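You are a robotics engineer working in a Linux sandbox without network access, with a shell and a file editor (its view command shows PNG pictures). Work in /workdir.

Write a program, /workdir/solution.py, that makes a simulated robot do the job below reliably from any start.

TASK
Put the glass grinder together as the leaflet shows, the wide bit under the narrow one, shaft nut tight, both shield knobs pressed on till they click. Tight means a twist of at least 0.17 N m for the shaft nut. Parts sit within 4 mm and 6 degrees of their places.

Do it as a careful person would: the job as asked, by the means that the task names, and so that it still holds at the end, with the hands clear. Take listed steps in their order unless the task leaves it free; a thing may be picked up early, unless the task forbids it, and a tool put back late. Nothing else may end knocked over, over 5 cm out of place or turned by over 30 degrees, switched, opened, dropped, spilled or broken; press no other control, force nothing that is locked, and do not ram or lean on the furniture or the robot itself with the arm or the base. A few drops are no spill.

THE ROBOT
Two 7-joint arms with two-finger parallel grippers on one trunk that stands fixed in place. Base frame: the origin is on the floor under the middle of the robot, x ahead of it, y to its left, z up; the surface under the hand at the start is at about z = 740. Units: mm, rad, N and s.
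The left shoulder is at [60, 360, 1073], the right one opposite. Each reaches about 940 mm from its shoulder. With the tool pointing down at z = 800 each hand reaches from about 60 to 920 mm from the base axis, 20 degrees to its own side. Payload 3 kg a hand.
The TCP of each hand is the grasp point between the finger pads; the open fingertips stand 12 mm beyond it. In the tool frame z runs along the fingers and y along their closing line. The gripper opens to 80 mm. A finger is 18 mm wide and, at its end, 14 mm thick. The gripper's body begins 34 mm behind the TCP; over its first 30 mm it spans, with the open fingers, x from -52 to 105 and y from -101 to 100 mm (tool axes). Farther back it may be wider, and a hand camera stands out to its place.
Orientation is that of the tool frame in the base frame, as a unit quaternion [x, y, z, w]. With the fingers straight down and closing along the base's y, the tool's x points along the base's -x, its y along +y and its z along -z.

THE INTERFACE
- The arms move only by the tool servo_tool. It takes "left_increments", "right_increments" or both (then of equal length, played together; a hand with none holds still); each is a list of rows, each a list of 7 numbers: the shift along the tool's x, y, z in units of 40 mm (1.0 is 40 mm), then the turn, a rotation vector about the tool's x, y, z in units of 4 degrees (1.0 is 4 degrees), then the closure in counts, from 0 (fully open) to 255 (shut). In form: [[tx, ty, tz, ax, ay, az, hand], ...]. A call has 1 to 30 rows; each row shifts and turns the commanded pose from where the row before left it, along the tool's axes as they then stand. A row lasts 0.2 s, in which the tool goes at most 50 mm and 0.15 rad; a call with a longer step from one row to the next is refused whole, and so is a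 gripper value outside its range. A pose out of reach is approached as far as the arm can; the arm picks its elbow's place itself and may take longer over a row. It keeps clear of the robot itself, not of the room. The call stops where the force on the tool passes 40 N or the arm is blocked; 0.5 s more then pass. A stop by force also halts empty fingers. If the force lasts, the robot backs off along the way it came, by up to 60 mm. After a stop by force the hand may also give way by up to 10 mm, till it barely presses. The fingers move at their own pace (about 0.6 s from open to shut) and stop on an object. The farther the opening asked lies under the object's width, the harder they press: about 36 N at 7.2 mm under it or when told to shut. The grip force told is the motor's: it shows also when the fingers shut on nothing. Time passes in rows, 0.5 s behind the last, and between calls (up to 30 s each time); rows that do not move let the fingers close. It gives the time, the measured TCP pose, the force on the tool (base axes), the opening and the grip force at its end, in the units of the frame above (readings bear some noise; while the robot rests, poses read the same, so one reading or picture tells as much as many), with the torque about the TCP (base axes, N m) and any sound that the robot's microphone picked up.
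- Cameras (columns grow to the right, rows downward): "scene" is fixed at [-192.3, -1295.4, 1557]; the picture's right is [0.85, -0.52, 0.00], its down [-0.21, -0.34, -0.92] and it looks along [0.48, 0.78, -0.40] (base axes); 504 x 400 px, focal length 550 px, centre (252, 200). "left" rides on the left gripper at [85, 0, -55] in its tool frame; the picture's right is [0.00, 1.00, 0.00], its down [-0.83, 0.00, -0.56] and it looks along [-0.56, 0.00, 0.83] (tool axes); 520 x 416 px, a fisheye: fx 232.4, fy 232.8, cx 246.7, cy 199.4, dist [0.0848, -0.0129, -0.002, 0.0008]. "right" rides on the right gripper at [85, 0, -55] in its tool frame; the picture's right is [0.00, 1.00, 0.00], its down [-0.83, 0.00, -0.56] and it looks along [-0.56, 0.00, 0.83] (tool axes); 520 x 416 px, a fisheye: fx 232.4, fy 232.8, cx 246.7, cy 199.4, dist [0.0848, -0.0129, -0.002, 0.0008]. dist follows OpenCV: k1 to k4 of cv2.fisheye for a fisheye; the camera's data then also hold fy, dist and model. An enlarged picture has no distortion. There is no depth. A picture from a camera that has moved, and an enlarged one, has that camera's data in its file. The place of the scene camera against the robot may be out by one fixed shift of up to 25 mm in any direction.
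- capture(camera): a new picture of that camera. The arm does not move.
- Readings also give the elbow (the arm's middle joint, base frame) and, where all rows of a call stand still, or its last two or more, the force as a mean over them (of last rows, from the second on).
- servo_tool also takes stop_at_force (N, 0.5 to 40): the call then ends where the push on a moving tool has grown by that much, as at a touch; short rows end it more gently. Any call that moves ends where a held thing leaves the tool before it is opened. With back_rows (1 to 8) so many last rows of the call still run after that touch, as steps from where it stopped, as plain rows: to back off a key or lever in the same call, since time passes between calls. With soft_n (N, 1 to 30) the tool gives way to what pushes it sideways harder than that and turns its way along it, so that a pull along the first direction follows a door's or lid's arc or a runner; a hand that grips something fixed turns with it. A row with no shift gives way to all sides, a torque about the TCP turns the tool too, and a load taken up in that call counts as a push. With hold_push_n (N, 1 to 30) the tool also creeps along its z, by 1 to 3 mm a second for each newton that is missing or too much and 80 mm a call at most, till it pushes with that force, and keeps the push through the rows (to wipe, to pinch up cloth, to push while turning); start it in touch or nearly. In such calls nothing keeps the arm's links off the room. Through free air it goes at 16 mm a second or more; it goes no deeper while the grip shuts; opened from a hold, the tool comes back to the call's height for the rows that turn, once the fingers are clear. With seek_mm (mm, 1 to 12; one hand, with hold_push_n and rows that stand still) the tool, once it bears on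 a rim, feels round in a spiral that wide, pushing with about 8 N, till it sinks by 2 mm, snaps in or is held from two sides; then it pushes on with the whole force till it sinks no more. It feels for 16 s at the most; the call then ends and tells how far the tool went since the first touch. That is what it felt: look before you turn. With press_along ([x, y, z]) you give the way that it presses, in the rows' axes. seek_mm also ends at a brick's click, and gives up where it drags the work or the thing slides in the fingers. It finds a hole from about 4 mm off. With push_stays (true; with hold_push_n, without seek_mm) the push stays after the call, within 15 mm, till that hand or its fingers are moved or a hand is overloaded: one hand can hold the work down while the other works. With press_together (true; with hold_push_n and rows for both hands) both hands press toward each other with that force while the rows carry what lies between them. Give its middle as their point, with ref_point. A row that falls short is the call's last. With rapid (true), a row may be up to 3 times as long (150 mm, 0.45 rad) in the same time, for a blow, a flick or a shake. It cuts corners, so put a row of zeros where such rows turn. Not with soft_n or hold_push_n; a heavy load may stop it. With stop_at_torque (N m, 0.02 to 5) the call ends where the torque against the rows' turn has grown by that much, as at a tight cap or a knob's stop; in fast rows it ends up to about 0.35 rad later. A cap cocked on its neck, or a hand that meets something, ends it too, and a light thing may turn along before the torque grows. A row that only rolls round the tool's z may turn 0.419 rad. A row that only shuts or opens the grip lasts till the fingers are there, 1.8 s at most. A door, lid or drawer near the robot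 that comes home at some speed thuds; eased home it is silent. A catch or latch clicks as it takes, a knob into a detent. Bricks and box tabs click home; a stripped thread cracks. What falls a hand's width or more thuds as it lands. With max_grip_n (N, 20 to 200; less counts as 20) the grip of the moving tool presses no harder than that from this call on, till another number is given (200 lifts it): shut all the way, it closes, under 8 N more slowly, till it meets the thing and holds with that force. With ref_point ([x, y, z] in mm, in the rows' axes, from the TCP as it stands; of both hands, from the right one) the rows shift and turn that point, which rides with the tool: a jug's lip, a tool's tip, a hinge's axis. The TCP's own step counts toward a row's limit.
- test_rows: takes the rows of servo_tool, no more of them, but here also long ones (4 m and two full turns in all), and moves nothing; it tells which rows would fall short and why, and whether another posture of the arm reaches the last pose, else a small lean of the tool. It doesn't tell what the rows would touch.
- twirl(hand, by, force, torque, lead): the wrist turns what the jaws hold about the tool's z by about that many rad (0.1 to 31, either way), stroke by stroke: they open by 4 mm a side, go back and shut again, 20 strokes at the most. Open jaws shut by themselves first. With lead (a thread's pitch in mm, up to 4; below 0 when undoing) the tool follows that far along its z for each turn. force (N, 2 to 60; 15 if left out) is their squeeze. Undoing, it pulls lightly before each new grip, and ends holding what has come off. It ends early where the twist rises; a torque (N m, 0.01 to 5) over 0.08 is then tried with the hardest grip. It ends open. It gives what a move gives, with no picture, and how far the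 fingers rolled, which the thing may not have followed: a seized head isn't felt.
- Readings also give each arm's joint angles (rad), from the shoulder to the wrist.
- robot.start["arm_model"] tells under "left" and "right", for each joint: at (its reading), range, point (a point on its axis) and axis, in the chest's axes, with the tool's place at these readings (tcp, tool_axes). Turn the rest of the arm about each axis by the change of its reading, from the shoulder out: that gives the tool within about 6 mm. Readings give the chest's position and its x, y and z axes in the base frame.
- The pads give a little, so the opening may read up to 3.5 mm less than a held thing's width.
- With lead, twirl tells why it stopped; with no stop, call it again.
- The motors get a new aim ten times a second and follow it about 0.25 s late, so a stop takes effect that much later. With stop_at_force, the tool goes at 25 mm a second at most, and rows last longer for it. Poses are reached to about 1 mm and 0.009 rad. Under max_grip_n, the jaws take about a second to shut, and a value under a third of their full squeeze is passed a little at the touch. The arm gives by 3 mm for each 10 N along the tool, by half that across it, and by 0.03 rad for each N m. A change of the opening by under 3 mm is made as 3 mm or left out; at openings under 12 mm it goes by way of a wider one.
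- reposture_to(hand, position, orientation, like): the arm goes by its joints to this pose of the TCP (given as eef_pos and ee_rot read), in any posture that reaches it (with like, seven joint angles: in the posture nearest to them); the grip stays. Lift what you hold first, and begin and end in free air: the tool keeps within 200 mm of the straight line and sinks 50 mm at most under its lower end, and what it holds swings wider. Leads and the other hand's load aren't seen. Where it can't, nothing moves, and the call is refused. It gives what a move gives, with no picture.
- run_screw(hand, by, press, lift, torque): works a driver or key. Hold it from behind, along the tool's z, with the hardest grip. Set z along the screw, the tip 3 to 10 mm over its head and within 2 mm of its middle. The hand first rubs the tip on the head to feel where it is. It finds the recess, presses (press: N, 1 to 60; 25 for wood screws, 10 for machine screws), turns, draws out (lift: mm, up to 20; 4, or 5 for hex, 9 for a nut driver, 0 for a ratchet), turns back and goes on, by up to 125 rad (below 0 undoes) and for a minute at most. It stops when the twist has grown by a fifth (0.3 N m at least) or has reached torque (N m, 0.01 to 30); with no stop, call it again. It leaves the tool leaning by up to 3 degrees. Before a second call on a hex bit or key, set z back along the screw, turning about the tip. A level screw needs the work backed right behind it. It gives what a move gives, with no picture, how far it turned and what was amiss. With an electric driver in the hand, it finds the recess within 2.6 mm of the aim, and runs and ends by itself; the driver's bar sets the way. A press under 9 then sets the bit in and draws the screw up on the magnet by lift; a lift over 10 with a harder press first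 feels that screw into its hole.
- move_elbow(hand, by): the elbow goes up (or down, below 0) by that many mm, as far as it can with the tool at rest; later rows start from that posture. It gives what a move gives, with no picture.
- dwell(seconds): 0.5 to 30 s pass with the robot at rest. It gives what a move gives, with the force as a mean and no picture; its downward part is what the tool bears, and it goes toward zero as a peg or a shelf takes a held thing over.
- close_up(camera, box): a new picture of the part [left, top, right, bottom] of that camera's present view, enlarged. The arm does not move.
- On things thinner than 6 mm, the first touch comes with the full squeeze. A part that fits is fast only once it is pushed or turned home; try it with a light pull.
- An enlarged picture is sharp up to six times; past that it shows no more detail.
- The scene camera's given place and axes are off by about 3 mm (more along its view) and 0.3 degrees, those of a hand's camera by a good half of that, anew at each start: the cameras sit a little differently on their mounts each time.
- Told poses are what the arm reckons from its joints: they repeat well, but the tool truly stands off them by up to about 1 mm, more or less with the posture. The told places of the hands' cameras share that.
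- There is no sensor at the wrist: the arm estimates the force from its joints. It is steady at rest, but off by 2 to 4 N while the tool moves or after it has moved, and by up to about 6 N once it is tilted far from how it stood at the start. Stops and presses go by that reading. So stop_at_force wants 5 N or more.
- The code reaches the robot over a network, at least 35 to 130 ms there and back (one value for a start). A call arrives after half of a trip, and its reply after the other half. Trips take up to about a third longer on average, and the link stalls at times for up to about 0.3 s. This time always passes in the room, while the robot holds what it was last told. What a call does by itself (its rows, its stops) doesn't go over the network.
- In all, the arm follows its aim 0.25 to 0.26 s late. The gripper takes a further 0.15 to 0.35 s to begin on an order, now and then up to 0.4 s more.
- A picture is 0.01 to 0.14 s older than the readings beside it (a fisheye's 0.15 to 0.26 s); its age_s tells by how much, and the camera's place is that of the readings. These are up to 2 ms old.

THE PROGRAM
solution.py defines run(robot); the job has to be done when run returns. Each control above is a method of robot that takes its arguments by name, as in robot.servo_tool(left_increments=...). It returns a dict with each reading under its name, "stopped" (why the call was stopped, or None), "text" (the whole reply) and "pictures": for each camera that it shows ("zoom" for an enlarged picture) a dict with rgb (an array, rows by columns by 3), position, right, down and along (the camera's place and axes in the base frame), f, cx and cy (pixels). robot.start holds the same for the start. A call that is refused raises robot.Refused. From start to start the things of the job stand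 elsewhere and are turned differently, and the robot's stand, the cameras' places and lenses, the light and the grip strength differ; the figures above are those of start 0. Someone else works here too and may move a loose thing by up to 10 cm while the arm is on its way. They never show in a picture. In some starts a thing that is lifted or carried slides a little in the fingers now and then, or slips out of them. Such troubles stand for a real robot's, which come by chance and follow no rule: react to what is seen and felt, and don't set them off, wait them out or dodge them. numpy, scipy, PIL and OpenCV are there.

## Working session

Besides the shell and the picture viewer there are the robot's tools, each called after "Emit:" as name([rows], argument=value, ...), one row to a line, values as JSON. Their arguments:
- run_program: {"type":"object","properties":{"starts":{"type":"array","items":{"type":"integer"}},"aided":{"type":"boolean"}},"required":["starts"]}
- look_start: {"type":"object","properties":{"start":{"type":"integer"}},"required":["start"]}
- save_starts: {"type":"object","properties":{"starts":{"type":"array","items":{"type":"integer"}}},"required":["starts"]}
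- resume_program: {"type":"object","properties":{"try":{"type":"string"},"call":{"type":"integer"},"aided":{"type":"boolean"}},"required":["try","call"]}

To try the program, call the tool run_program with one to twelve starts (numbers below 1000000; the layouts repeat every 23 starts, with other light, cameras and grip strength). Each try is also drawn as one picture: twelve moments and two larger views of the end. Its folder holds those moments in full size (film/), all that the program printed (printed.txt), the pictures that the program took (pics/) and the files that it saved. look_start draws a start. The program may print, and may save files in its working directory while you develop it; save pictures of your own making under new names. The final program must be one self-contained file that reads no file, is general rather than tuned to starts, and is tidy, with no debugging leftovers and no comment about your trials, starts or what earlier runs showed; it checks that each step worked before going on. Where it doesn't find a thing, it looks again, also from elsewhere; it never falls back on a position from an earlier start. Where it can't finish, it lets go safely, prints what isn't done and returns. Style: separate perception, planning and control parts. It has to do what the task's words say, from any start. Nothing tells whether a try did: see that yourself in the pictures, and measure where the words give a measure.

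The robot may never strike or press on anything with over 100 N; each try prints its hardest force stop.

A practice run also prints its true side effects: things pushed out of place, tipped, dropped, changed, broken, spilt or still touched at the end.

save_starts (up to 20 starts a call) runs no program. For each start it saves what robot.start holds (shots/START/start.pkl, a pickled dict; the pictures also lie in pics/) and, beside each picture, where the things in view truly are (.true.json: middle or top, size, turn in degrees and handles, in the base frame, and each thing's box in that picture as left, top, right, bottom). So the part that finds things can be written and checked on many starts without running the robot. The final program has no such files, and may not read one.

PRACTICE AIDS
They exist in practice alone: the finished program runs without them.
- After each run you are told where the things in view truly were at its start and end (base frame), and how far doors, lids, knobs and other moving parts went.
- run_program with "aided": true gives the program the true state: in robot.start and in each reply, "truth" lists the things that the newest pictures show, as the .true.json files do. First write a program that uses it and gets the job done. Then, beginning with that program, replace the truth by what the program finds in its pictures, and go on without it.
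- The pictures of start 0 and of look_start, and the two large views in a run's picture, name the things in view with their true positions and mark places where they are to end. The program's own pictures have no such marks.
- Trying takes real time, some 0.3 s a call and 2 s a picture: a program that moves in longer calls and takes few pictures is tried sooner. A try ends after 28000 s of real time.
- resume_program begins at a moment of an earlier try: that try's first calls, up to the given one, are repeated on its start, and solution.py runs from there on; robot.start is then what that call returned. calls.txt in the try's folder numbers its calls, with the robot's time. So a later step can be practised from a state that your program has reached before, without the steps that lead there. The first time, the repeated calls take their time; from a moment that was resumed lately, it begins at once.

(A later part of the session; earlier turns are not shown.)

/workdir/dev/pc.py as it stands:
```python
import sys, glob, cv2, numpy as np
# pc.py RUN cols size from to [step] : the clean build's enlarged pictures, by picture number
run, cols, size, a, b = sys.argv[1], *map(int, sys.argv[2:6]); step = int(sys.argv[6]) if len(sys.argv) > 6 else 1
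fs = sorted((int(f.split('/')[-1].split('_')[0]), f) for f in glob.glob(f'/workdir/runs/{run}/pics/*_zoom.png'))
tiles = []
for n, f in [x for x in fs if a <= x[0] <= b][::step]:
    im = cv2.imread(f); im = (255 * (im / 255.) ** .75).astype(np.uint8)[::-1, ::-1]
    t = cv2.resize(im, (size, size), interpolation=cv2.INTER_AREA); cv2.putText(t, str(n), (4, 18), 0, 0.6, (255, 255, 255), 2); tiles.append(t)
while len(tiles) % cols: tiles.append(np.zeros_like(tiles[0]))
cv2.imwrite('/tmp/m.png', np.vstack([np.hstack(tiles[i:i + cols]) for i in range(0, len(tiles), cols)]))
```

View /tmp/m.png

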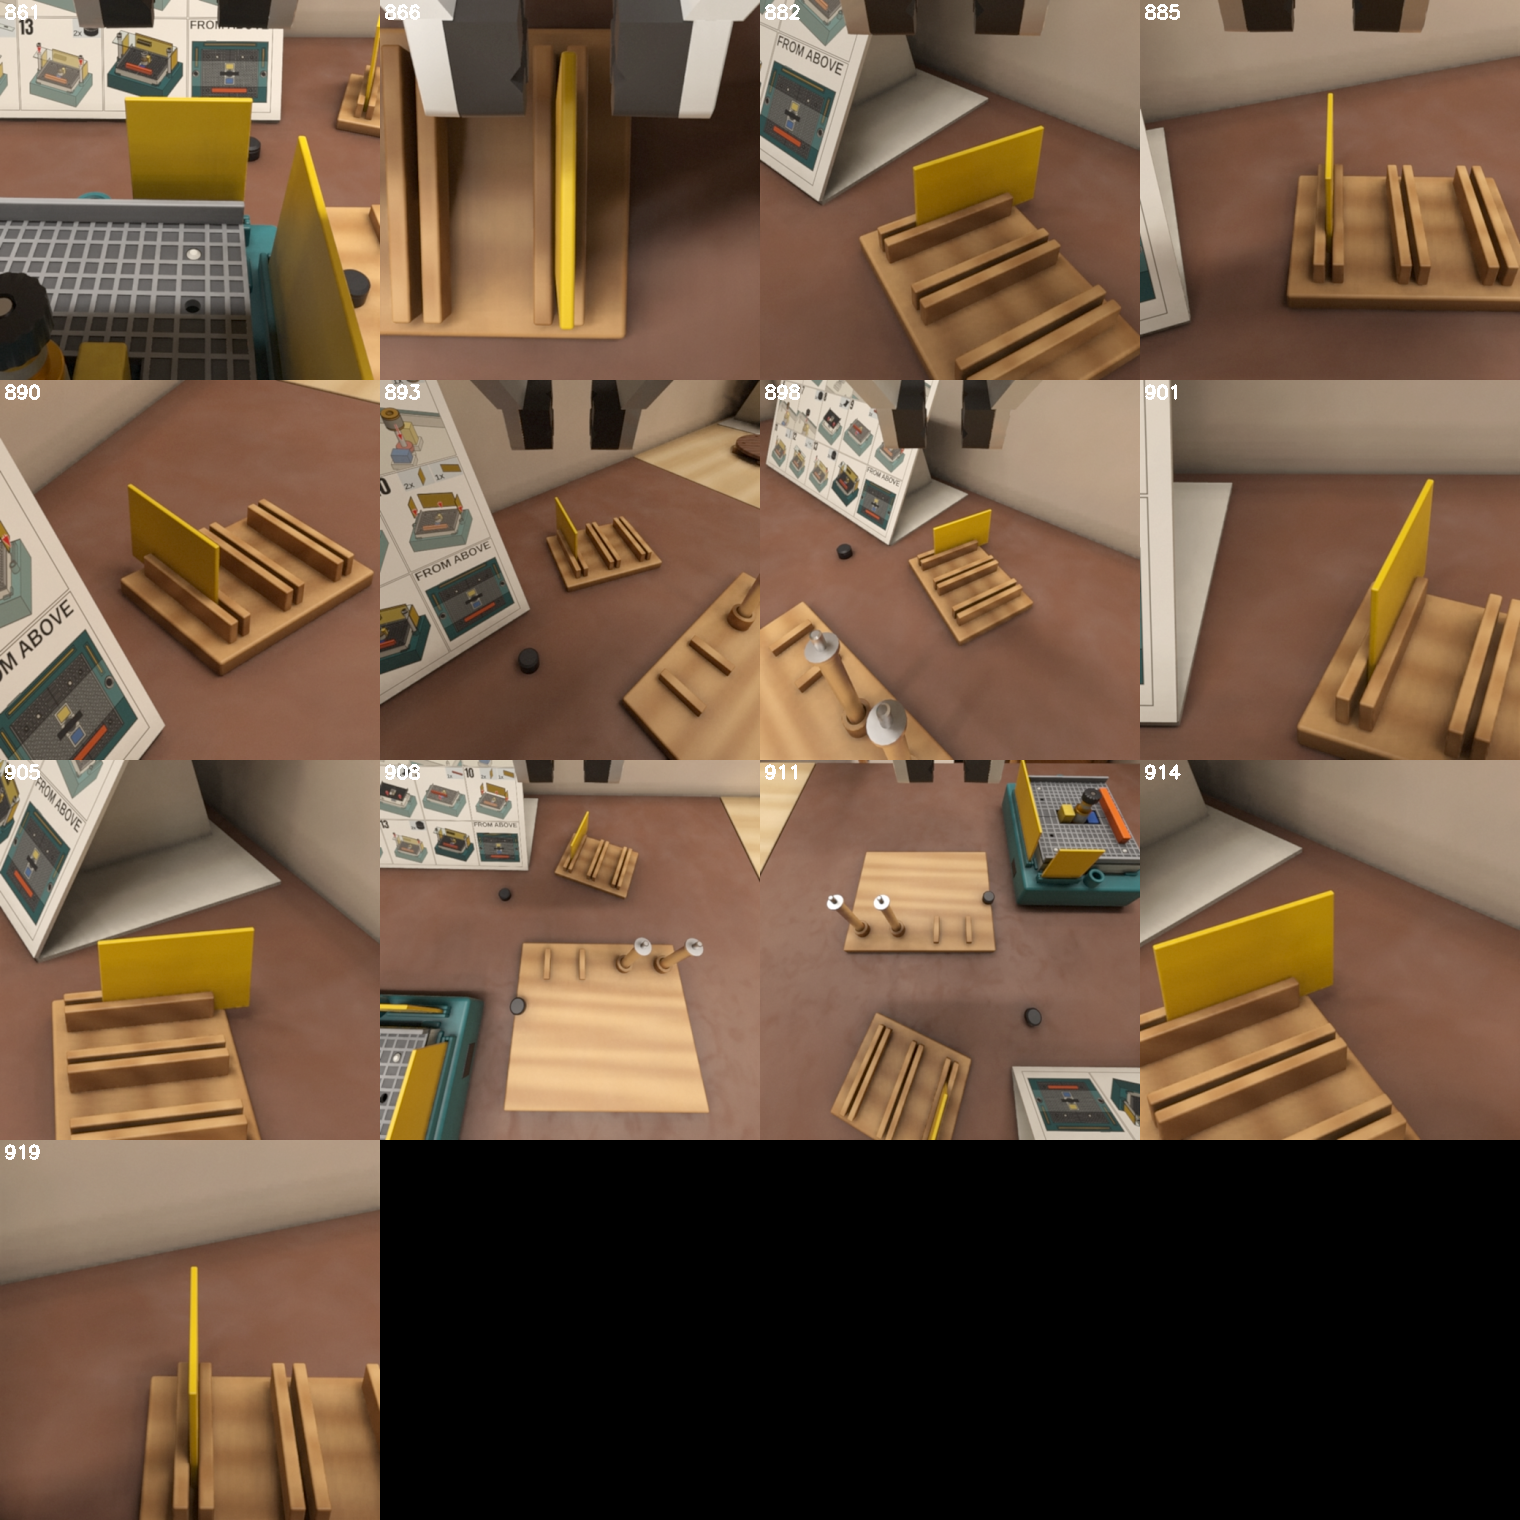

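```bash
cd /workdir; cat src/plan.py
```

```text
from space import *

# ======================================================================
# PLANNING: grasps, and routes from where a part lies to its seat
# ======================================================================

PAD = np.array([(x, 0, z) for x in np.arange(-8.5, 9) for z in np.arange(-5.5, 12)])
PAD_WEIGHTS = np.clip((9 - np.maximum(abs(PAD[:, 0]), abs(PAD[:, 2] - 3))) / 2.5, 0, 1)
LEAST_ROOM = 1.2
HOVER = 4.0


@dataclass(eq=False)
class Grasp:
    """A pose of the hand in a part's frame."""
    kind: Kind
    pose: np.ndarray
    pinch: Pinch
    cost: float = 0.0
    is_by_tips: bool = False

    @property
    def width(self):
        return self.pinch.width

    @property
    def opening(self):
        return min(max(round(self.width + self.pinch.bulge) + 9, 13), 80)

    def fits(self):
        """Does the hand, shut and open, touch the part with its pads alone?"""
        return all(clearance(hand_shape(opening), self.pose, self.kind.shape, SAME, 2.0) >= LEAST_ROOM
                   for opening in (round(self.width) + 4, self.opening))


@dataclass
class Stance:
    """An arm that holds a part somewhere, and how wide its fingers part there."""
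    arm: object
    grasp: Grasp
    tool: np.ndarray
    cost: float
    opening: int

    @property
    def part(self):
        return self.tool @ inverse(self.grasp.pose)


@dataclass
class Route:
    """A pick, and what follows it: the part is placed, set down to rest, given to the other hand or dragged."""
    cost: float
    pick: Stance
    place: Stance = None
    rest: Stance = None
    give: Stance = None
    take: Stance = None
    drag: Stance = None


def way_out(tool):
    """The way along which open fingers come to a standing part and leave it: as steep as their pads allow."""
    closing = tool[:3, 1]
    return unit(Z - closing * closing[2]) if abs(closing[2]) < 0.7 else -tool[:3, 2]


def pinch_grasps(kind, pinch):
    """The grasps on one pair of faces, priced by how much of the pads bears and how far off centre."""
    half, is_round = np.maximum(pinch.half, 0.5), pinch.half[0] == 0
    reaches, most_ticks = half + (5.5 if is_round else 4, 6), 6 if kind.can_be_set_down else 8
    ticks = [np.linspace(-reach, reach, 2 * min(math.ceil(reach / 1.5), most_ticks) + 1) for reach in reaches]
    places = np.array([(u, 0, v) for u, v in itertools.product(*ticks)])
    centre = carry(inverse(pinch.pose), kind.shape.centre)
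    rows = []
    for angle in range(0, 360, 15):
        tool = turn(Y, angle) @ shift(0, 0, -3)
        touch = (places[:, None] + carry(tool, PAD))[..., ::2]
        weights = np.clip(half + 0.5 - abs(touch), 0, 1).prod(2) * PAD_WEIGHTS
        bearing = weights.sum(1)
        middles = (touch * weights[..., None]).sum(1) / (bearing[:, None] + 1e-9)
        rows += [(moved(tool, place), *row) for place, *row in zip(places, bearing, middles - centre[::2])]
    most = max(bearing for _, bearing, _ in rows)
    for tool, bearing, lever in rows:
        if bearing > 0.3 * most:
            aside = abs(tool[0, 3] + 3 * tool[0, 2]) / 8 if is_round else 0
            cost = pinch.cost + 3 * (1 - bearing / most) ** 2 + (lever[0] / 55) ** 2 + abs(lever[1]) / 150 + aside
            yield Grasp(kind, pinch.pose @ tool, pinch, cost)
            yield Grasp(kind, pinch.pose @ tool @ ROUND_ABOUT, pinch, cost)


def tip_grasps(kind, pinch):
    """The grasps on a flat plate's edges: the fingertips are level with its top, and feel their way on from there."""
    for along, lean in itertools.product(np.linspace(-0.8, 0.8, 7) * pinch.half[1], range(-45, 46, 15)):
        tool = turn(Y, 90 + lean)
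        tip = max(carry(tool, [(9 * side, 0, 12) for side in SIDES]), key=lambda corner: corner[0])
        tool = pinch.pose @ moved(tool, (-pinch.half[0], 0, along) - tip * (1, 1, lean != 0))
        for roll in (SAME, ROUND_ABOUT):
            yield Grasp(kind, tool @ roll, pinch, 2.5 + abs(lean) / 30 + (along / 55) ** 2, True)


@functools.lru_cache(None)
def grasps_of(kind, lies_flat=False):
    """All grasps of a part that differ by more than its symmetries, the cheapest first."""
    found = {}
    for pinch in kind.pinches:
        for grasp in itertools.chain(pinch_grasps(kind, pinch), tip_grasps(kind, pinch) if lies_flat and pinch.is_thin else ()):
            twins = np.round((kind.symmetries @ grasp.pose)[:, :3].reshape(-1, 12) * 10 + 0.013).astype(int)
            found.setdefault(tuple(twins[np.lexsort(twins.T)[0]]), grasp)
    return sorted(found.values(), key=lambda grasp: grasp.cost)


class Station:
    """The ways in which an arm can hold a part that stands in one of some poses, worked out as needed.

    poses_for(pinch) gives those poses, and by how many degrees each is askew to how the part truly lies.
    """

    def __init__(self, arm, space, poses_for, grasps, among=True, least=LEAST_ROOM, shunned=(), part=None):
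        self.arm, self.space, self.grasps, self.least, self.part = arm, space, grasps, least, part
        self.poses_for, self.costs, self.known = functools.lru_cache(None)(poses_for), {}, {}
        self.bounds, among = np.full(len(grasps), np.inf), np.broadcast_to(among, len(grasps))
        for pinch in {grasp.pinch for grasp in grasps}:
            numbers = np.flatnonzero(among & [grasp.pinch is pinch for grasp in grasps])
            poses, skews = self.poses_for(pinch)
            for batch in np.array_split(numbers, len(numbers) * len(poses) // 30000 + 1) if len(numbers) * len(poses) else ():
                tools = poses[None] @ np.array([grasps[k].pose for k in batch])[:, None]
                costs = self._price(tools, hand_shape(grasps[batch[0]].opening), shunned) + (skews / 14) ** 2
                self.bounds[batch] = costs.min(1)
                self.costs.update((k, row.astype(np.float32)) for k, row in zip(batch, costs) if row.min() < np.inf)

    def _price(self, tools, hand, shunned):
        lowest = (tools[..., 2, :3] @ hand.corners.T).min(-1) + tools[..., 2, 3]
        costs = np.where(lowest > TABLE + self.least, reach_cost(self.arm, tools), np.inf)
        near = np.isfinite(costs)
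        if near.sum() > 200:
            costs[near] += np.where(self.space.is_under(hand, tools[near]), 0, np.inf)
        for tool in shunned:
            alike = (tools[..., :3, :3] * tool[:3, :3]).sum((2, 3)) > 2.85
            costs += 2.0 * (alike & (np.linalg.norm(tools[..., :3, 3] - tool[:3, 3], axis=2) < 15))
        return costs

    def best(self, k):
        """The cheapest stance for the k-th grasp, or None."""
        if k not in self.known:
            self.known[k] = self._work_out(k) if self.grasps[k].fits else None
        return self.known[k]

    def _work_out(self, k):
        grasp, (poses, skews), best = self.grasps[k], self.poses_for(self.grasps[k].pinch), None
        near = np.argsort(self.costs[k])[:min(16, np.isfinite(self.costs[k]).sum())]
        openings = np.minimum(grasp.opening + np.round(0.45 * skews).astype(int), 80)
        stances = [Stance(self.arm, grasp, poses[s] @ grasp.pose, self.costs[k][s], openings[s]) for s in near]
        if len(stances) < 5:
            stances = [each for each in stances if self.space.room(hand_shape(each.opening), each.tool, 2.0) >= self.least]
        if not stances:
            return None
        postures, spare = self.arm.kinematics.solve([stance.tool for stance in stances])
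        costs = [stance.cost for stance in stances] + joint_cost(spare) + 0.1 * abs(postures[:, 6] - self.arm.joints[6])
        for s in np.argsort(costs):
            if costs[s] < (best.cost - 0.1 if best else np.inf) and self.space.link_room(self.arm, postures[s]) > 5:
                stances[s].cost = float(costs[s] + self._squeeze(stances[s]))
                best = stances[s] if stances[s].cost < (best.cost if best else np.inf) else best
        return best

    def _squeeze(self, stance):
        """A price for how narrowly the hand gets to a stance and shuts there; infinite if it does not."""
        grasp, tool, hand, least = stance.grasp, stance.tool, hand_shape(stance.opening), self.least
        room = self.space.room(hand, tool, 7.0, least)
        if room < least or self.part and clearance(hand, tool, *self.part, 3.0) < 2.0:
            return np.inf
        above = 14.0
        for rise in (50, 30, 12):
            above = above if above < least else self.space.room(hand, withdrawn(self.arm, tool, way_out(tool) * rise), above, least)
        if above < least or self.space.room(hand_shape(round(grasp.width) - 3 * grasp.kind.is_soft), tool, 1.0) < least - 1.2:
            return np.inf
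        return (1 - room / 7) ** 2 + 2 * (1 - above / 14) ** 2


def exactly(poses):
    """For a station: the same poses whatever the pinch, and none of them askew."""
    return lambda pinch: (poses, np.zeros(len(poses)))


def roughly(thing):
    """For a station: the poses into which the closing fingers can swing or tip a thing."""
    def poses_for(pinch):
        angles = (0, -8, 8, -16, 16, -26, 26)
        pairs = itertools.product(angles[:1] if pinch.is_thin else angles, angles)
        pairs = [pair for pair in pairs if length(pair) < (28 if thing.kind.can_be_set_down else 17)]
        true = thing.pose @ thing.kind.symmetries
        poses = true[:, None] @ np.array([pinch.about(turn(X, a) @ turn(Z, b)) for a, b in pairs])
        tips = abs((poses - true[:, None])[..., 2, :3] @ pinch.pose[:3, 1])
        return poses[tips < 0.3], np.tile([length(pair) for pair in pairs], (len(true), 1))[tips < 0.3]
    return poses_for


def broadside(kind, pose, way, least):
    """For a station: the poses of a thing in which a pinch closes along a way, by at least some cosine."""
    def poses_for(pinch):
        poses = pose @ kind.symmetries
        return exactly(poses[abs((poses @ pinch.pose)[:, :3, 1] @ unit(way)) >= least])(pinch)
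    return poses_for


def dropping(kind, lie, spot):
    """For a station: the poses at a spot out of which a thing, let go, settles between the fingers in a given way."""
    def poses_for(pinch):
        poses, skews = [], []
        for twin in kind.symmetries[::len(kind.symmetries) // len(kind.twins) // 2 if kind.is_round else 1]:
            level = carry(lie @ twin, kind.shape.corners) @ np.array([np.cross(Z, (lie @ twin @ pinch.pose)[:3, 1]), Z]).T
            steady = math.degrees(math.atan2(*np.ptp(level, axis=0))) / 2
            for tilt, yaw in itertools.product((0, -steady / 2, steady / 2, -steady, steady), range(0, 360, 20)):
                poses.append(kind.resting(turn(Z, yaw) @ lie @ twin @ pinch.about(turn(Y, tilt)), *spot))
                skews.append(16 * abs(tilt) / (steady + 1e-9))
        return np.array(poses), np.array(skews)
    return poses_for


class Held:
    """Stands in for a station where the part is in a hand already."""

    def __init__(self, arm):
        self.arm, self.bounds = arm, np.zeros(1)
        self.grasps = [Grasp(arm.load.kind, inverse(arm.hold), arm.grasp.pinch)]
        self.grasps[0].fits = True

    def best(self, k):
        return Stance(self.arm, self.grasps[k], self.arm.pose, 0.0, self.grasps[k].opening)


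def best_carry(start, end, limit=np.inf):
    """The cheapest grasp that serves at two stations: its cost and both stances, or None."""
    own = np.array([grasp.cost for grasp in start.grasps])
    bounds, best, found = own + start.bounds + end.bounds, None, 0
    for k in np.argsort(bounds):
        if bounds[k] >= limit or found == 25:
            break
        place = end.best(k)
        pick = place and own[k] + place.cost + start.bounds[k] < limit and start.best(k)
        if pick:
            found += 1
            if own[k] + pick.cost + place.cost < limit:
                limit = own[k] + pick.cost + place.cost
                best = (limit, pick, place)
    return best


def best_pick(station, limit=np.inf):
    """The cheapest stance at a station, or None."""
    found = best_carry(station, station, 2 * limit)
    return found and found[1]


def spread_out(station):
    """A station's cheapest stances, one for each turn and neighbourhood of the grasp."""
    chosen, costs = {}, [grasp.cost for grasp in station.grasps] + station.bounds
    for k in np.argsort(costs)[:np.isfinite(costs).sum()]:
        pose = station.grasps[k].pose
        key = (*np.round(pose[:3, :3].ravel(), 2), *np.round((pose[:3, 3] + 3 * pose[:3, 2]) / 11))
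        if len(chosen) < 250 and key not in chosen and station.best(k):
            chosen[key] = station.best(k)
    return list(chosen.values())


def find_meeting(giver, taker, giving, taking, space):
    """Where two hands can both hold a part, given their grasps: the cost and the part's pose, or None."""
    wrists = [carry(grasp.pose, (0, 0, -200)) for grasp in (giving, taking)]
    middle = (giving.pose[:3, 3] + taking.pose[:3, 3]) / 2
    across = unit(wrists[0] - wrists[1]) * giver.side
    ahead = unit(np.cross(across, np.cross(middle - sum(wrists) / 2, across)))
    own = inverse(frame(np.stack([np.cross(across, ahead), across, ahead], 1), middle))
    parts = np.array([shift(x, 0, z) @ turn(Z, yaw) @ turn(Y, 180 - pitch) @ own for (x, z), yaw, pitch
                      in itertools.product(((500, 980), (600, 1060)), (0, -25, 25), (-15, 10, 35, 60))])
    costs, postures = np.zeros(len(parts)), []
    for arm, grasp in ((giver, giving), (taker, taking)):
        joints, spare = arm.kinematics.solve(parts @ grasp.pose)
        costs += joint_cost(spare - 0.1) + 0.2 * reach_cost(arm, parts @ grasp.pose)
        postures.append(joints)
    for k in np.argsort(costs)[:np.isfinite(costs).sum()]:
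        hands = [(hand_shape(grasp.opening), parts[k] @ grasp.pose) for grasp in (giving, taking)]
        other = Space(arm_bodies(giver, hands[0][1], postures[0][k], giving.opening))
        if (all(space.room(*body, 30) >= 30 for body in (*hands, (giving.kind.shape, parts[k])))
                and other.link_room(taker, postures[1][k]) > 25):
            return costs[k], parts[k]
    return None


def hands_are_apart(giving, taking):
    """Can one hand come to a part, and the other leave it, along their fingers?"""
    return all(clearance(hand_shape(giving.opening), giving.pose @ shift(0, 0, -a),
                         hand_shape(taking.opening), taking.pose @ shift(0, 0, -b), 9.0) > 8.0
               for a, b in ((0, 0), (0, 25), (25, 0), (0, 60), (60, 0)))


def best_handover(start, end, space):
    """The cheapest route on which one hand picks a part and the other takes it from there, or None."""
    picks = spread_out(start)
    places = picks and spread_out(end)
    if not places:
        return None
    twins = start.grasps[0].kind.symmetries
    giving = np.array([stance.grasp.pose for stance in picks])[:, None, None]
    taking = (twins[None] @ np.array([stance.grasp.pose for stance in places])[:, None])[None]
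    own = [np.array([stance.grasp.cost + stance.cost for stance in stances]) for stances in (picks, places)]
    apart = [np.linalg.norm((giving @ (0, 0, depth, 1) - taking @ (0, 0, depth, 1)), axis=-1) for depth in (3, -50, -200)]
    costs = own[0][:, None, None] + own[1][:, None] + 2 * np.maximum(0, 1 - apart[2] / 330)
    costs = np.where((apart[0] > 27) & (apart[1] > 75) & (apart[2] > 250), costs, np.inf)
    for flat_index in np.argsort(costs, axis=None)[:min(6000, np.isfinite(costs).sum())]:
        i, j, s = np.unravel_index(flat_index, costs.shape)
        first, second = picks[i].grasp, replace(places[j].grasp, pose=taking[0, j, s])
        meeting = hands_are_apart(first, second) and find_meeting(start.arm, end.arm, first, second, space)
        if meeting:
            give, take = (Stance(arm, grasp, meeting[1] @ grasp.pose, 0.0, grasp.opening)
                          for arm, grasp in ((start.arm, first), (end.arm, second)))
            return Route(costs[i, j, s] + meeting[0] + 2.0, picks[i], give=give, take=take)
    return None


def find_free_spot(arms, space):
    """A bare place on the table that both hands reach."""
    spots = np.array([(x, y, TABLE + 8) for x in range(380, 720, 15) for y in range(-220, 221, 15)], float)
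    space = space.above_table()
    room = np.min([space.distance(spots + Z * rise, 160.0) - rise / 3 for rise in (0, 60, 120)], axis=0)
    far = np.max([np.linalg.norm(spots[:, :2] - arm.kinematics.shoulder[:2], axis=1) for arm in arms], axis=0)
    return spots[np.argmax(np.minimum(room, 110) - np.maximum(far - 700, 0) - far / 20)] - Z * 8


def seat_station(arm, space, step, seat, grasps, among=True, least=LEAST_ROOM):
    if step.screwed:
        among = among & np.array([abs(grasp.pose[2, 2]) > 0.995 and length(grasp.pose[:2, 3]) < 2 for grasp in grasps])
    return Station(arm, space, exactly(seat @ step.kind.symmetries), grasps, among, least)


def plan_regrip(arms, step, seat, space):
    """The stance in which a hand can hold a part all the way down to its seat, or None."""
    for least, arm in itertools.product((LEAST_ROOM, 0.0), arms):
        stance = best_pick(seat_station(arm, space, step, seat, grasps_of(step.kind), least=least))
        if stance:
            return stance
    return None


def touches_of(thing):
    """Poses in which the parted fingertips hover over a flat thing, priced by how far off its middle."""
    lie = thing.kind.lie_of(thing.pose)
    low, high = np.sort(carry(lie, np.array(thing.kind.shape.boxes[0])), axis=0)
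    pinch, touches = Pinch(SAME, 16, (0, 0)), []
    places = itertools.product(*np.linspace(low + 12, high - 12, 5).T[:2], [high[2] + HOVER])
    for place, yaw, lean in itertools.product(places, range(0, 360, 15), (0, -20, -35, -46)):
        tool = tool_pose(place, yaw, lean) @ shift(9, 0, -12)
        tips = carry(tool, [(-9, 24 * side, 12) for side in SIDES])[:, :2]
        if (tips > low[:2]).all() and (tips < high[:2]).all():
            touches.append(Grasp(thing.kind, inverse(lie) @ tool, pinch, length((place - (low + high) / 2)[:2]) / 60))
    return touches


def best_drag(arms, thing, space, goal):
    """The cheapest route on which a hand's fingertips draw a flat thing toward a goal, or None."""
    home, shape, touches = unit((goal - thing.centre) * (1, 1, 0)), thing.kind.shape, touches_of(thing)
    space = space.above_table()
    least, ends = min(8.0, space.room(shape, thing.pose, 8.0) - 1), []
    for swing in range(-80, 81, 10):
        poses = (moved(thing.pose, carry(turn(Z, swing), home) * far) for far in range(10, 151, 10))
        ends += list(itertools.takewhile(lambda pose: space.room(shape, pose, 8.0) >= least, poses))[2:]
    starts = [Station(arm, space, exactly(thing.pose[None]), touches) for arm in arms]
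    for end in sorted(ends, key=lambda pose: length(carry(pose, shape.centre) - goal))[:60:4]:
        found = [found for start in starts if (found := best_carry(
            start, Station(start.arm, space, exactly(end[None]), touches, start.bounds < np.inf)))]
        for cost, first, last in sorted(found, key=lambda found: found[0]):
            if space.lets_pass(hand_shape(first.opening), straight(first.tool, last.tool, 15.0), LEAST_ROOM):
                return Route(cost + 20, first, drag=last)
    return None


def best_rest(start, thing, space, spot, limit):
    """The cheapest route that sets a thing down at a spot, more upright than it was or else nearer; or None."""
    kind, best = thing.kind, None
    tilt = min(angle_between((thing.pose @ twin)[:3, 2], Z) for twin in kind.twins)
    most = tilt - 20 if length((thing.centre - spot)[:2]) < 60 else tilt + 20 if kind.can_be_set_down else np.inf
    for lie in kind.lies if kind.can_be_set_down else kind.lies[1:2]:
        its_tilt = min(angle_between((lie @ twin)[:3, 2], Z) for twin in kind.twins)
        detour = 2.0 + its_tilt / 15
        if (its_tilt < most or start.arm.load) and detour + start.bounds.min() < limit:
            end = Station(start.arm, space, dropping(kind, lie, spot), start.grasps, start.bounds < np.inf)
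            found = best_carry(start, end, limit - detour)
            if found:
                limit = found[0] + detour
                best = Route(limit, found[1], rest=found[2])
    return best


def best_route(arms, starts, thing, step, seat, space, spot):
    """The cheapest route from some stations to a thing's seat or toward it, or None; without a step, to the spot."""
    kind, best = thing.kind, Route(np.inf, None)
    is_held = starts[0].arm.load is thing
    for start in starts if step else ():
        end = seat_station(start.arm, space, step, seat, start.grasps, start.bounds < np.inf, -0.5 if is_held else LEAST_ROOM)
        found = best_carry(start, end, best.cost)
        best = Route(found[0], found[1], place=found[2]) if found else best
    best.cost *= 1 + kind.is_soft
    for start in starts if best.cost >= (np.inf if is_held else 6.0) else ():
        if kind.can_be_set_down:
            best = best_rest(start, thing, space, spot, best.cost) or best
        elif step and (is_held or not kind.bears or thing.pose[2, 2] < 0):
            route = best_handover(start, seat_station(arms[start.arm is arms[0]], space, step, seat, grasps_of(kind)), space)
            best = route if route and route.cost < best.cost else best
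    for start in starts if not best.pick and kind in (FENCE, POST, NARROW_GUARD) else ():
        best = best_rest(start, thing, space, spot, best.cost) or best
    return best if best.pick else None


def standing(arms, thing, space, shunned=()):
    """Each arm's station for a thing just as it stands."""
    return [Station(arm, space, exactly(thing.pose @ thing.kind.symmetries), grasps_of(thing.kind, thing.is_flat_guard), shunned=shunned)
            for arm in arms]


def askew(arm, thing, space, among=True, shunned=()):
    """The station for a thing that the fingers may swing or tip a little as they shut."""
    return Station(arm, space, roughly(thing), grasps_of(thing.kind, thing.is_flat_guard), among, shunned=shunned, part=thing.body)


def plan_route(arms, thing, step, seat, space, spot, shunned):
    """How to bring a thing, held or not, to its seat or nearer to it; None if no hand can do that."""
    held = [Held(arm) for arm in arms if arm.load is thing]
    route = best_route(arms, held or standing(arms, thing, space, shunned), thing, step, seat, space, spot)
    if held or route and route.pick.cost < 4:
        return route
    if thing.kind.bears:
        shoulder = min((arm.kinematics.shoulder for arm in arms), key=lambda shoulder: length(shoulder - thing.centre))
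        return route or best_drag(arms, thing, space, shoulder)
    starts = [askew(arm, thing, space, shunned=shunned) for arm in arms]
    route = best_route(arms, starts, thing, step, seat, space, spot) or route
    if not route and thing.kind is NARROW_GUARD and thing.is_flat_guard:
        return best_drag(arms, thing, space, spot)
    return route


def displaced(things, way):
    return [(thing.kind.shape, moved(thing.pose, way)) for thing in things]


def plan_slide(arms, group, way, bodies, shunned=()):
    """By which of its things, and in what stance, a hand can take a group and slide it some way; or None."""
    for handle in (thing for thing in group if thing.kind in HANDLES[group[0].kind]):
        if handle.kind.wobble > 1 and abs(unit(way) @ handle.pose[:3, 1]) < 0.97:
            continue
        rest, least = [thing for thing in group if thing is not handle], 0.85 * (group[0].kind is HOUSING)
        stations = ([Station(arm, Space(bodies + displaced(rest, offset)), broadside(handle.kind, moved(handle.pose, offset), way, least),
                             grasps_of(handle.kind), shunned=shunned) for offset in (0 * way, way)] for arm in arms)
        found = [found for pair in stations if (found := best_carry(*pair))]
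        for _, stance, _ in sorted(found, key=lambda found: found[0]):
            if Space(bodies).lets_pass(hand_shape(stance.opening), straight(stance.tool, moved(stance.tool, way), 15.0), 3.0):
                return handle, stance
    return None


def free_slides(group, direction, small, firm, can_be_picked):
    """The ways in one direction by which a group can be slid, each with the small things that it would run into."""
    least, in_the_way = min(firm.room(*member.body, 6.0) for member in group) - 1, set()
    for far in range(15, 226, 15):
        there = Space(displaced(group, direction * far))
        in_the_way |= {other for other in small if other not in group and there.room(*other.body, 3.0) < 3}
        if min(firm.room(*body, 6.0) for body in there.bodies) < least or not all(map(can_be_picked, in_the_way)):
            break
        if far >= 30:
            yield direction * far, list(in_the_way)


def plan_room(arms, thing, groups, scene):
    """The least slide of a neighbouring group after which a hand can pick a thing, or None.

    It returns the group, the way, and the small things that have to be taken out of that way first.
    """
    small, options = [other for other in scene.things if other.kind.can_be_set_down and other is not thing], []
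    unhindered = [askew(arm, thing, Space(scene.fixtures)) for arm in arms]
    likely = [station.bounds + [grasp.cost for grasp in station.grasps] < 6 for station in unhindered]

    @functools.cache
    def can_be_picked(other):
        return any(best_pick(askew(arm, other, Space(scene.fixtures + scene.bodies(other)))) for arm in arms)

    def helps(group, way, in_the_way):
        space = Space(scene.fixtures + scene.bodies(thing, *group, *in_the_way) + displaced(group, way - 12 * unit(way)))
        return any(best_pick(askew(arm, thing, space, among), 7.5) for arm, among in zip(arms, likely))

    for group in groups:
        if clearance(*thing.body, *group[0].body, 150.0) < 150 and helps(group, -1000 * Z, small):
            firm = Space(scene.fixtures + scene.bodies(*small, *group)).above_table()
            for direction in carry(turn(Z, heading(group[0].pose[:3, 0]) - 9), ring(20)):
                slides = list(free_slides(group, direction, small, firm, can_be_picked))
                options += [(group, *slide) for slide in slides] if slides and helps(group, *slides[-1]) else []
    for group, way, in_the_way in sorted(options, key=lambda option: length(option[1]) + 80 * len(option[2])):
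        if helps(group, way, in_the_way) and plan_slide(arms, group, way, scene.fixtures + scene.bodies(*group, *in_the_way)):
            return group, way, in_the_way
    return None
```

```bash
cd /workdir/dev; cat log.py | cut -c1-220; ls
```

```text
import pickle,time,traceback,sys
np.set_printoptions(precision=2,suppress=True,linewidth=200)
TK={'grinder housing':HOUSING,'shaft seal':SEAL,'wide grinding bit':WIDE_BIT,'narrow grinding bit':NARROW_BIT,'wick sponge':SPONGE,'filler block':FILLER,'straight fence':FENCE,'wide splash guard':WIDE_GUARD,'narrow splas
DEV={'n':0,'calls':0,'t0':time.time(),'log':open('log.txt','w'),'truth':[],'clock':0,'w':None}
class DevCap(BaseException): pass
def log(*a):
    print('[%d c%d t%.0f]'%(DEV['n'],DEV['calls'],DEV['clock']),*a,file=DEV['log']);DEV['log'].flush()
def truth_err(kind,pose):
    c=carry(pose,kind.shape.centre)
    ts=[t for t in DEV['truth'] if TK.get(t['name']) is kind]
    if not ts: return ''
    t=min(ts,key=lambda t:length(c-t['centre']))
    return 'err %s tr(yaw %s tilt %s)'%((c-t['centre']).round(1),t.get('yaw'),t.get('tilt'))
def desc(kind,pose):
    return '%s %s yaw %.1f tilt %.1f %s'%(kind.name,carry(pose,kind.shape.centre).round(1),heading(pose[:3,0]),angle_between(pose[:3,2],Z),truth_err(kind,pose))
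_call=Link.call
def call(self,name,**k):
    DEV['calls']+=1
    if time.time()-DEV['t0']>DEV.get('cap',5000) or DEV.get('mish',0)>DEV.get('most',16): raise DevCap('dev cap')
    r=_call(self,name,**k)
    DEV['clock']=self.readings.get('clock',0)
    if r.get('truth') and name=='close_up': DEV['truth']=r['truth'] if isinstance(r['truth'],list) else r['truth']['things']
    if name not in ('close_up','dwell') and (name!='reposture_to' or r.get('stopped')):
        opts={a:b for a,b in k.items() if 'increments' not in a}
        h=k.get('hand') or ('left' if 'left_increments' in k else 'right')
        extra=[l for l in r['text'].split('\n') if not l.startswith(('left_','right_','chest','clock','left joints','right joints','stops so far'))]
        if set(opts)-{'stop_at_force'} or r.get('stopped') or extra:
            log('  ',name,h,opts,self.readings[h+'_eef_pos'],'F',self.readings[h+'_ft_force'],'w',self.readings[h+'_grip_width'],self.readings[h+'_finger_force'],'|'.join(extra)[:420])
    return r
Link.call=call
_pic=Arm.picture
def picture(self,box):
    v=_pic(self,box);v.n=DEV['n']
    p=self.link.readings['pictures']['zoom']
    w=DEV['w']
    pickle.dump(dict(pic={k:(cv2.imencode('.png',x)[1] if k=='rgb' else x) for k,x in p.items()},pos=self.reading('eef_pos'),opening=self.opening,hand=self.name,mount=self.camera.mount,gain=self.camera.gain,truth=DEV['tr
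        things=[(t.kind.name,t.pose) for t in w.scene.things],hold=[(a.name,a.load.kind.name,a.hold) for a in w.arms if a.load],call=DEV['calls']),open('v%03d.pkl'%DEV['n'],'wb'))
    DEV['n']+=1
    return v
Arm.picture=picture
def wrap(cls,name,after):
    f=getattr(cls,name) if not isinstance(cls,dict) else cls[name]
    def g(*a,**k):
        t=time.process_time();r=f(*a,**k);after(r,time.process_time()-t,*a);return r
    if isinstance(cls,dict): cls[name]=g
    else: setattr(cls,name,g)
_init=Scout.__init__
def init(self,robot):
    _init(self,robot);DEV['w']=self
    pickle.dump(dict({k:v for k,v in robot.start.items() if k!='pictures'},cams={h:{k:v for k,v in robot.start['pictures'][h].items() if k!='rgb'} for h in ('left','right')}),open('start.pkl','wb'))
Scout.__init__=init
def dump_scene(w,name):
    pickle.dump(dict(things=[(t.kind.name,t.pose) for t in w.scene.things],high=w.scene.high,mounts=[a.camera.mount for a in w.arms],gains=[a.camera.gain for a in w.arms]),open(name,'wb'))
wrap(Scout,'examine',lambda r,dt,*a:log('examine',desc(r[0].kind,r[0].pose),'score %.2f'%r[1],'%.1fs'%dt))
wrap(Scout,'find',lambda r,dt,s,k,*a:r or log('NOT FOUND',k.name))
import resource
wrap(Scout,'survey',lambda r,dt,w:(dump_scene(w,'scene.pkl'),log('survey done cpu %.0f real %.0f'%(dt,time.time()-DEV['t0']))))
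wrap(Arm,'calibrate',lambda r,dt,a:log('calib',a.camera.mount[:3,3]-NOMINAL_MOUNT[:3,3]))
wrap(Scout,'measure_housing',lambda r,dt,w,m:log('housing',desc(HOUSING,m[0].pose)))
wrap(Scout,'measure_loads',lambda r,dt,w,m:[log('load',desc(t.kind,t.pose)) for t in m[1:]])

def dump_state(w,name,**k):
    pickle.dump(dict(things=[(t.kind.name,t.pose) for t in w.scene.things],high=w.scene.high,mounts=[a.camera.mount for a in w.arms],
      readings={a:b for a,b in w.link.readings.items() if a not in ('pictures','truth')},loads=[(w.scene.things.index(a.load),a.hold) if a.load else None for a in w.arms],**k),open(name,'wb'))
def _fp(r,dt,arm,target,space):
    if r is None:
        n='nopath%d.pkl'%DEV['calls'];dump_state(DEV['w'],n,arm=arm.name,target=target);log('NO PATH',n,arm.name,target[:3,3],'%.1fs'%dt)
    elif dt>3: log('slow path %.1f'%dt)
wrap(globals(),'find_path',_fp)
_mi=Mishap.__init__
def mi(self,*a): Exception.__init__(self,*a);log('MISHAP',*a)
Mishap.__init__=mi

def dump_job(w,name):
    dump_state(w,name,gains=[a.camera.gain for a in w.arms],closures=[a.closure for a in w.arms],secured=[w.steps.index(s) for s in w.secured],
       placed=[(w.steps.index(s),w.scene.things.index(t)) for s,t in w.placed.items()],calls=DEV['calls'],n=DEV['n'])
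def resumed(robot,folder,name):
    d=pickle.load(open(folder+'/'+name,'rb'))
    st=pickle.load(open(folder+'/start.pkl','rb'));st.update(d['readings'])
    st.update({k:v for k,v in robot.start.items() if k!='pictures'})
    class R:
        start=st
        def __getattr__(s,n): return getattr(robot,n)
    st['pictures']={h:dict(p,rgb=np.zeros((416,520,3))) for h,p in st['cams'].items()}
    w=Job(R());KN={k.name:k for k in globals().values() if isinstance(k,Kind)}
    for k,T in d['things']: w.scene.add(KN[k],frame(Rotation.from_matrix(T[:3,:3]).as_matrix(),T[:3,3]))
    w.secured={w.steps[s] for s in d.get('secured',[s for s,t in d['placed']])}
    w.scene.high=d['high'];stand_walls(w.scene)
    for t in w.scene.of_kind(LEAFLET): w.scene.fixtures.append(leaflet_stand(t))
    for a,m,g,c in zip(w.arms,d['mounts'],d['gains'],d['closures']): a.camera.mount,a.camera.gain,a.closure=m,g,c
    for s,t in d['placed']: w.placed[w.steps[s]]=w.scene.things[t]
    for s,t in w.placed.items():
        if 'secured' not in d: t.pose=w.housing.pose@s.seat
    for a,l in zip(w.arms,d['loads']):
        if l:
            a.load,a.hold=w.scene.things[l[0]],l[1];a.grasp=Grasp(a.load.kind,inverse(a.hold),min(a.load.kind.pinches,key=lambda p:abs(p.width-a.opening-1)))
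    DEV['calls']=d['calls'];DEV['n']=d['n'];w.at=name[5:7]
    return w
def rel(w,pose):
    T=inverse(w.housing.pose)@pose
    return 'inH %s'%(T[:3,3].round(1),)
def tl(tool): 
    l,y=lean_and_yaw(tool);return '%s yaw %.0f lean %.0f'%(tool[:3,3].round(),y,np.degrees(length(l)))
def before(cls,name,fn):
    f=getattr(cls,name)
    def g(*a,**k): fn(*a);return f(*a,**k)
    setattr(cls,name,g)
def _do(w,step):
    if w.is_done(step): return
    n='state%02d_%d.pkl'%(w.steps.index(step),DEV['calls']);dump_job(w,n);log('=====',step.name,n,'cpu %.0f real %.0f'%(time.process_time(),time.time()-DEV['t0']))
before(Job,'do',_do)
before(Job,'clear_the_way',lambda w:(dump_job(w,'stateCC_%d.pkl'%DEV['calls']),log('===== clear')))
wrap(globals(),'plan_room',lambda r,dt,arms,th,*a:log('room for',th.kind.name,r and (r[0][0].kind.name,r[1],[t.kind.name for t in r[2]]),'%.1fs'%dt))
wrap(globals(),'plan_route',lambda r,dt,arms,th,*a:(r is None or sys._getframe(3).f_code.co_name!='first_stranded') and log('route',th.kind.name,th.centre.round(),r and ('%.1f'%r.cost,r.pick.arm.name,tl(r.pick.tool),'res
wrap(globals(),'plan_regrip',lambda r,dt,*a:log('regrip',r and (r.arm.name,tl(r.tool)),'%.1fs'%dt))
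wrap(globals(),'find_seated',lambda r,dt,step,seat,views,*a:log('   SEATED',np.round(DEV['w'].offset(step,r[0]),1),'s %.2f'%r[1],true_offset(DEV['w'],step),[v.n for v in views]))
def true_offset(w,step):
    hs=[t for t in DEV['truth'] if t['name']=='grinder housing'];ts=[t for t in DEV['truth'] if TK.get(t['name']) is step.kind]
    if not hs or not ts: return ''
    H=flat_pose(*hs[0]['centre'],heading(w.housing.pose[:3,0]))@shift(*-HOUSING.shape.centre);c=carry(H@step.seat,step.kind.shape.centre)
    t=min(ts,key=lambda t:length(c-t['centre']));return 'TRUE off %s tilt %s'%((t['centre']-c).round(),t['tilt'])
def dv(a,b,c): return (deviation(a,b,c)*[1,1,1,57.3,57.3,57.3]).round(1)
wrap(globals(),'refit',lambda r,dt,k,p,views,*a:log('   refit',desc(k,r[0]),'d',dv(r[0],p,k.shape.centre),'s %.2f'%r[1],[v.n for v in views]) if sys._getframe(2).f_code.co_name not in ('find_held','find_seated','measure_
wrap(globals(),'find_held',lambda r,dt,k,hold,tool,sq,views,*a:log('   held',k.name,'d(tool)',dv(inverse(tool)@r,hold,k.shape.centre),truth_err(k,r),[v.n for v in views],'%.1fs'%dt))
wrap(globals(),'refit_group',lambda r,dt,sc,m,views,start,*a:log('   group',m[0].kind.name,'d',dv(m[0].pose,start,m[0].kind.shape.centre),truth_err(m[0].kind,m[0].pose),'s %.2f'%r,[v.n for v in views],'%.1fs'%dt))
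before(Job,'recover',lambda w:(DEV.update(mish=DEV.get('mish',0)+1),isinstance(sys.exc_info()[1],Mishap) or log('BUG',traceback.format_exc()[-1500:])))
wrap(globals(),'find_swing',lambda r,dt,arm,sp:log('SWING',arm.name,arm.joints,len(r),'%.1fs'%dt))
wrap(Handler,'lower',lambda r,dt,*a:log('   lowered, left %.1f'%r))
before(Arm,'check_grip',lambda a,*b:log('   grip',a.opening,a.reading('finger_force')))
wrap(globals(),'find_near',lambda r,dt,k,p,views,*a:log('   near',desc(k,r[0]),'d',dv(r[0],p,k.shape.centre),'s %.2f'%r[1],[v.n for v in views]))
ba.py
ba2.py
build.py
chk.py
clean_049.py
crop.py
d2.py
data.py
e1.py
e10.py
e2.py
e3.py
e4.py
e5.py
e6.py
e7.py
e8.py
e9.py
ends.py
fit1.py
fit2.py
geom_old.py
last.sh
lg.sh
lib0.py
lib1.py
log.py
mk.sh
mont.py
np.py
pa.sh
pc.py
pm.py
pmodels.py
q.py
res.sh
sh.sh
sim.py
slips.py
src_042
src_044
src_046
src_048
sub.py
t10.py
t11.py
t12.py
t13.py
t14.py
t15.py
t16.py
t17.py
t18.py
t19.py
t2.py
t20.py
t21.py
t22.py
t23.py
t24.py
t25.py
t26.py
t27.py
t28.py
t29.py
t3.py
t30.py
t31.py
t32.py
t33.py
t34.py
t35.py
t36.py
t37.py
t38.py
t39.py
t4.py
t40.py
t41.py
t42.py
t5.py
t50.py
t51.py
t52.py
t53.py
t6.py
t7.py
t8.py
t9.py
t_kin.py
tmap.py
tri.py
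und.py
```

```bash
cd /workdir/dev; sed -n 1,135p ../src/vision.py; ls ../runs/050_start108/pics | grep zoom.png | sort -n | tr '\n' ' ' | sed 's/_zoom.png//g' | rev | cut -c1-420 | rev
```

```text
from parts import *

# ======================================================================
# PERCEPTION: pictures, and fitting known shapes to them
# ======================================================================

NOMINAL_MOUNT = shift(85, 0, -55) @ turn(Y, -34.25) @ turn(Z, 90)
TABLE_TINT = np.array([1.0, 0.685, 0.54])
# Ranges of hue (degrees) and saturation after white balance.
COLOURS = {"table": (13, 25, 0.29, 0.64), "red": (-20, 11.5, 0.6, 2), "orange": (11.5, 27, 0.63, 2),
           "yellow": (29, 65, 0.65, 2), "brass": (22, 58, 0.64, 2), "wood": (24.5, 48, 0.36, 0.8),
           "blue": (202, 255, 0.3, 2), "teal": (140, 202, 0.25, 2), "grey": (-99, 400, -1, 0.28)}
LEVELS = np.arange(256, dtype=np.float32)
PLAY_DOWN_SHADE = np.eye(3) - 0.4 / 3


def ramp(values, middle, width):
    return np.clip((values - middle) / width + 0.5, 0, 1)


def sample(image, pixels):
    """An image's values at an array of (column, row) points."""
    flat = pixels.reshape(len(pixels), -1, 2).astype(np.float32)
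    return cv2.remap(image, flat, None, cv2.INTER_LINEAR).reshape(pixels.shape[:-1] + image.shape[2:])


def tones(rgb):
    """A picture in log channels, with brightness played down against colour."""
    return cv2.transform(cv2.LUT(rgb, np.log(LEVELS + 20)), PLAY_DOWN_SHADE)


def gradients(image):
    return cv2.Scharr(image, -1, 1, 0, scale=1 / 32), cv2.Scharr(image, -1, 0, 1, scale=1 / 32)


class Camera:
    """A hand's camera: its lens, its place on the tool and its white balance."""

    def __init__(self, picture):
        self.matrix = np.array([[picture["f"], 0, picture["cx"]], [0, picture["fy"], picture["cy"]], [0, 0, 1]])
        self.distortion = np.array(picture["dist"], float)
        self.size = np.array(picture["rgb"].shape[1::-1])
        self.mount = NOMINAL_MOUNT.copy()
        self.gain = np.ones(3)

    def boxes(self, tool, points):
        """Square parts of the fisheye picture that show the points between them; its last rows show the palm."""
        local = carry(inverse(tool @ self.mount), points)
        flat = local[:, :2] / np.maximum(local[:, 2:], 1.0)
        pixels = cv2.fisheye.distortPoints(flat[None], self.matrix, self.distortion)[0]
        free = self.size[0], min(self.size[1], self.matrix[1, 2] + 0.72 * self.matrix[1, 1])
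        low, high = np.clip([pixels.min(0) - 15, pixels.max(0) + 15], 0, free)
        half = np.clip(max(high - low) / 2, 54, 150)
        ticks = [(a + half, b - half) if b - a > 2 * half + 60 else ((a + b) / 2,) for a, b in zip(low, high)]
        middles = np.clip(list(itertools.product(*ticks)), half, np.subtract(free, half))
        return [[int(value) for value in (*(middle - half), *(middle + half))] for middle in middles]

    def balance(self, views):
        """Sets the white balance by the table top."""
        pixels = np.vstack([view.rgb[::8, ::8].reshape(-1, 3) for view in views]).astype(np.float32)
        hue, saturation, _ = cv2.cvtColor(pixels[None], cv2.COLOR_RGB2HSV)[0].T
        table = pixels[(hue < 26) & (saturation > 0.3) & (saturation < 0.7)]
        gain = TABLE_TINT / np.median(table / table[:, :1], axis=0)
        self.gain = gain / gain.max()


class View:
    """An enlarged picture, with the pose and the opening of the hand that took it."""

    def __init__(self, picture, position, opening, camera):
        axes = Rotation.from_matrix(np.stack([picture["right"], picture["down"], picture["along"]], 1)).as_matrix()
        self.tool = frame(axes @ NOMINAL_MOUNT[:3, :3].T, position)
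        self.opening, self.gripper = opening, hand_shape(round(opening))
        self.camera, self.rgb = camera, np.ascontiguousarray(picture["rgb"], np.uint8)
        self.focal, self.middle = picture["f"], np.array([picture["cx"], picture["cy"]]) - 0.5
        self.size = np.array(self.rgb.shape[1::-1])

    @property
    def hand(self):
        return self.gripper, self.tool

    @property
    def pose(self):
        return self.tool @ self.camera.mount

    @property
    def eye(self):
        return self.pose[:3, 3]

    def project(self, points):
        local = carry(inverse(self.pose), points)
        return local[..., :2] / np.maximum(local[..., 2:], 1.0) * self.focal + self.middle

    def shows(self, pixels, border=4):
        return (np.minimum(pixels, self.size - 1 - pixels) > border).all(-1)

    def scale(self, point):
        """Pixels to the millimetre at a point."""
        return self.focal / max(carry(inverse(self.pose), point)[2], 1.0)

    @functools.lru_cache(5)
    def slopes(self):
        """Gradients of the tones along the columns and along the rows."""
        return gradients(cv2.GaussianBlur(tones(self.rgb), (0, 0), 0.9))

    @functools.lru_cache(5)
    def mask(self, colour):
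        """How much each pixel has the named colour, from 0 to 1."""
        image = cv2.transform(cv2.GaussianBlur(self.rgb, (0, 0), 0.7), np.diag(self.camera.gain))
        hue, saturation, value = cv2.split(cv2.cvtColor(image, cv2.COLOR_RGB2HSV_FULL))
        hues, depths = (LEVELS * 360 / 256 + 40) % 360 - 40, LEVELS / 255
        lights = LEVELS / float(np.median(value[::8, ::8]) + 5)
        if colour == "black":
            dim = cv2.LUT(value, ramp(-lights, -0.95, 0.3)) * cv2.LUT(saturation, ramp(-depths, -0.3, 0.1))
            return np.maximum(cv2.LUT(value, ramp(-lights, -0.3, 0.15)), dim)
        if colour == "white":
            return cv2.LUT(value, ramp(lights, 0.85, 0.3)) * cv2.LUT(saturation, ramp(-depths, -0.22, 0.08))
        low, high, pale, deep = COLOURS[colour]
        return (cv2.LUT(hue, ramp(hues, low, 3) * ramp(-hues, -high, 3)) * cv2.LUT(value, ramp(depths, 0.07, 0.06))
                * cv2.LUT(saturation, ramp(depths, pale, 0.08) * ramp(-depths, -deep, 0.08)))

    def uncovered(self, pieces):
        """A mask of the pixels that show neither the fingers nor any of some convex pieces, given by their corners."""
        mask = np.ones(self.rgb.shape[:2], np.float32)
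        pieces = np.vstack([carry(self.tool, self.gripper.pieces[:6]), *pieces])
        ahead = (carry(inverse(self.pose), pieces)[..., 2] > 10).all(1)
        for corners in np.clip(self.project(pieces[ahead]), -4000, 4000).round().astype(np.int32):
            cv2.fillConvexPoly(mask, cv2.convexHull(corners), 0.0)
        return mask

    def in_the_way(self, blockers, centre, radius):
        """Those of the bodies, and the hand itself, that may hide a ball."""
        way, found = self.eye - centre, [self.hand]
        for shape, pose in blockers:
            offset = carry(pose, shape.centre) - centrebash: rev: command not found
bash: rev: command not found
```

```bash
cd /workdir/dev; ls ../runs/050_start108/pics | grep zoom.png | sort -n | sed 's/_zoom.png//g' | tail -75 | tr '\n' ' '; python3 pc.py 050_start108 6 255 1150 1330
```

```text
1058 1061 1069 1083 1087 1088 1092 1106 1109 1115 1129 1134 1135 1139 1152 1155 1163 1164 1179 1180 1183 1184 1185 1189 1190 1199 1200 1203 1207 1223 1228 1232 1238 1241 1246 1250 1254 1258 1262 1266 1269 1273 1277 1280 1283 1286 1291 1295 1309 1310 1313 1321 1324 1328 1334 1335 1336 1340 1341 1349 1353 1359 1368 1374 1375 1379 1389 1396 1400 1413 1417 1418 1423 1437 1441 
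```

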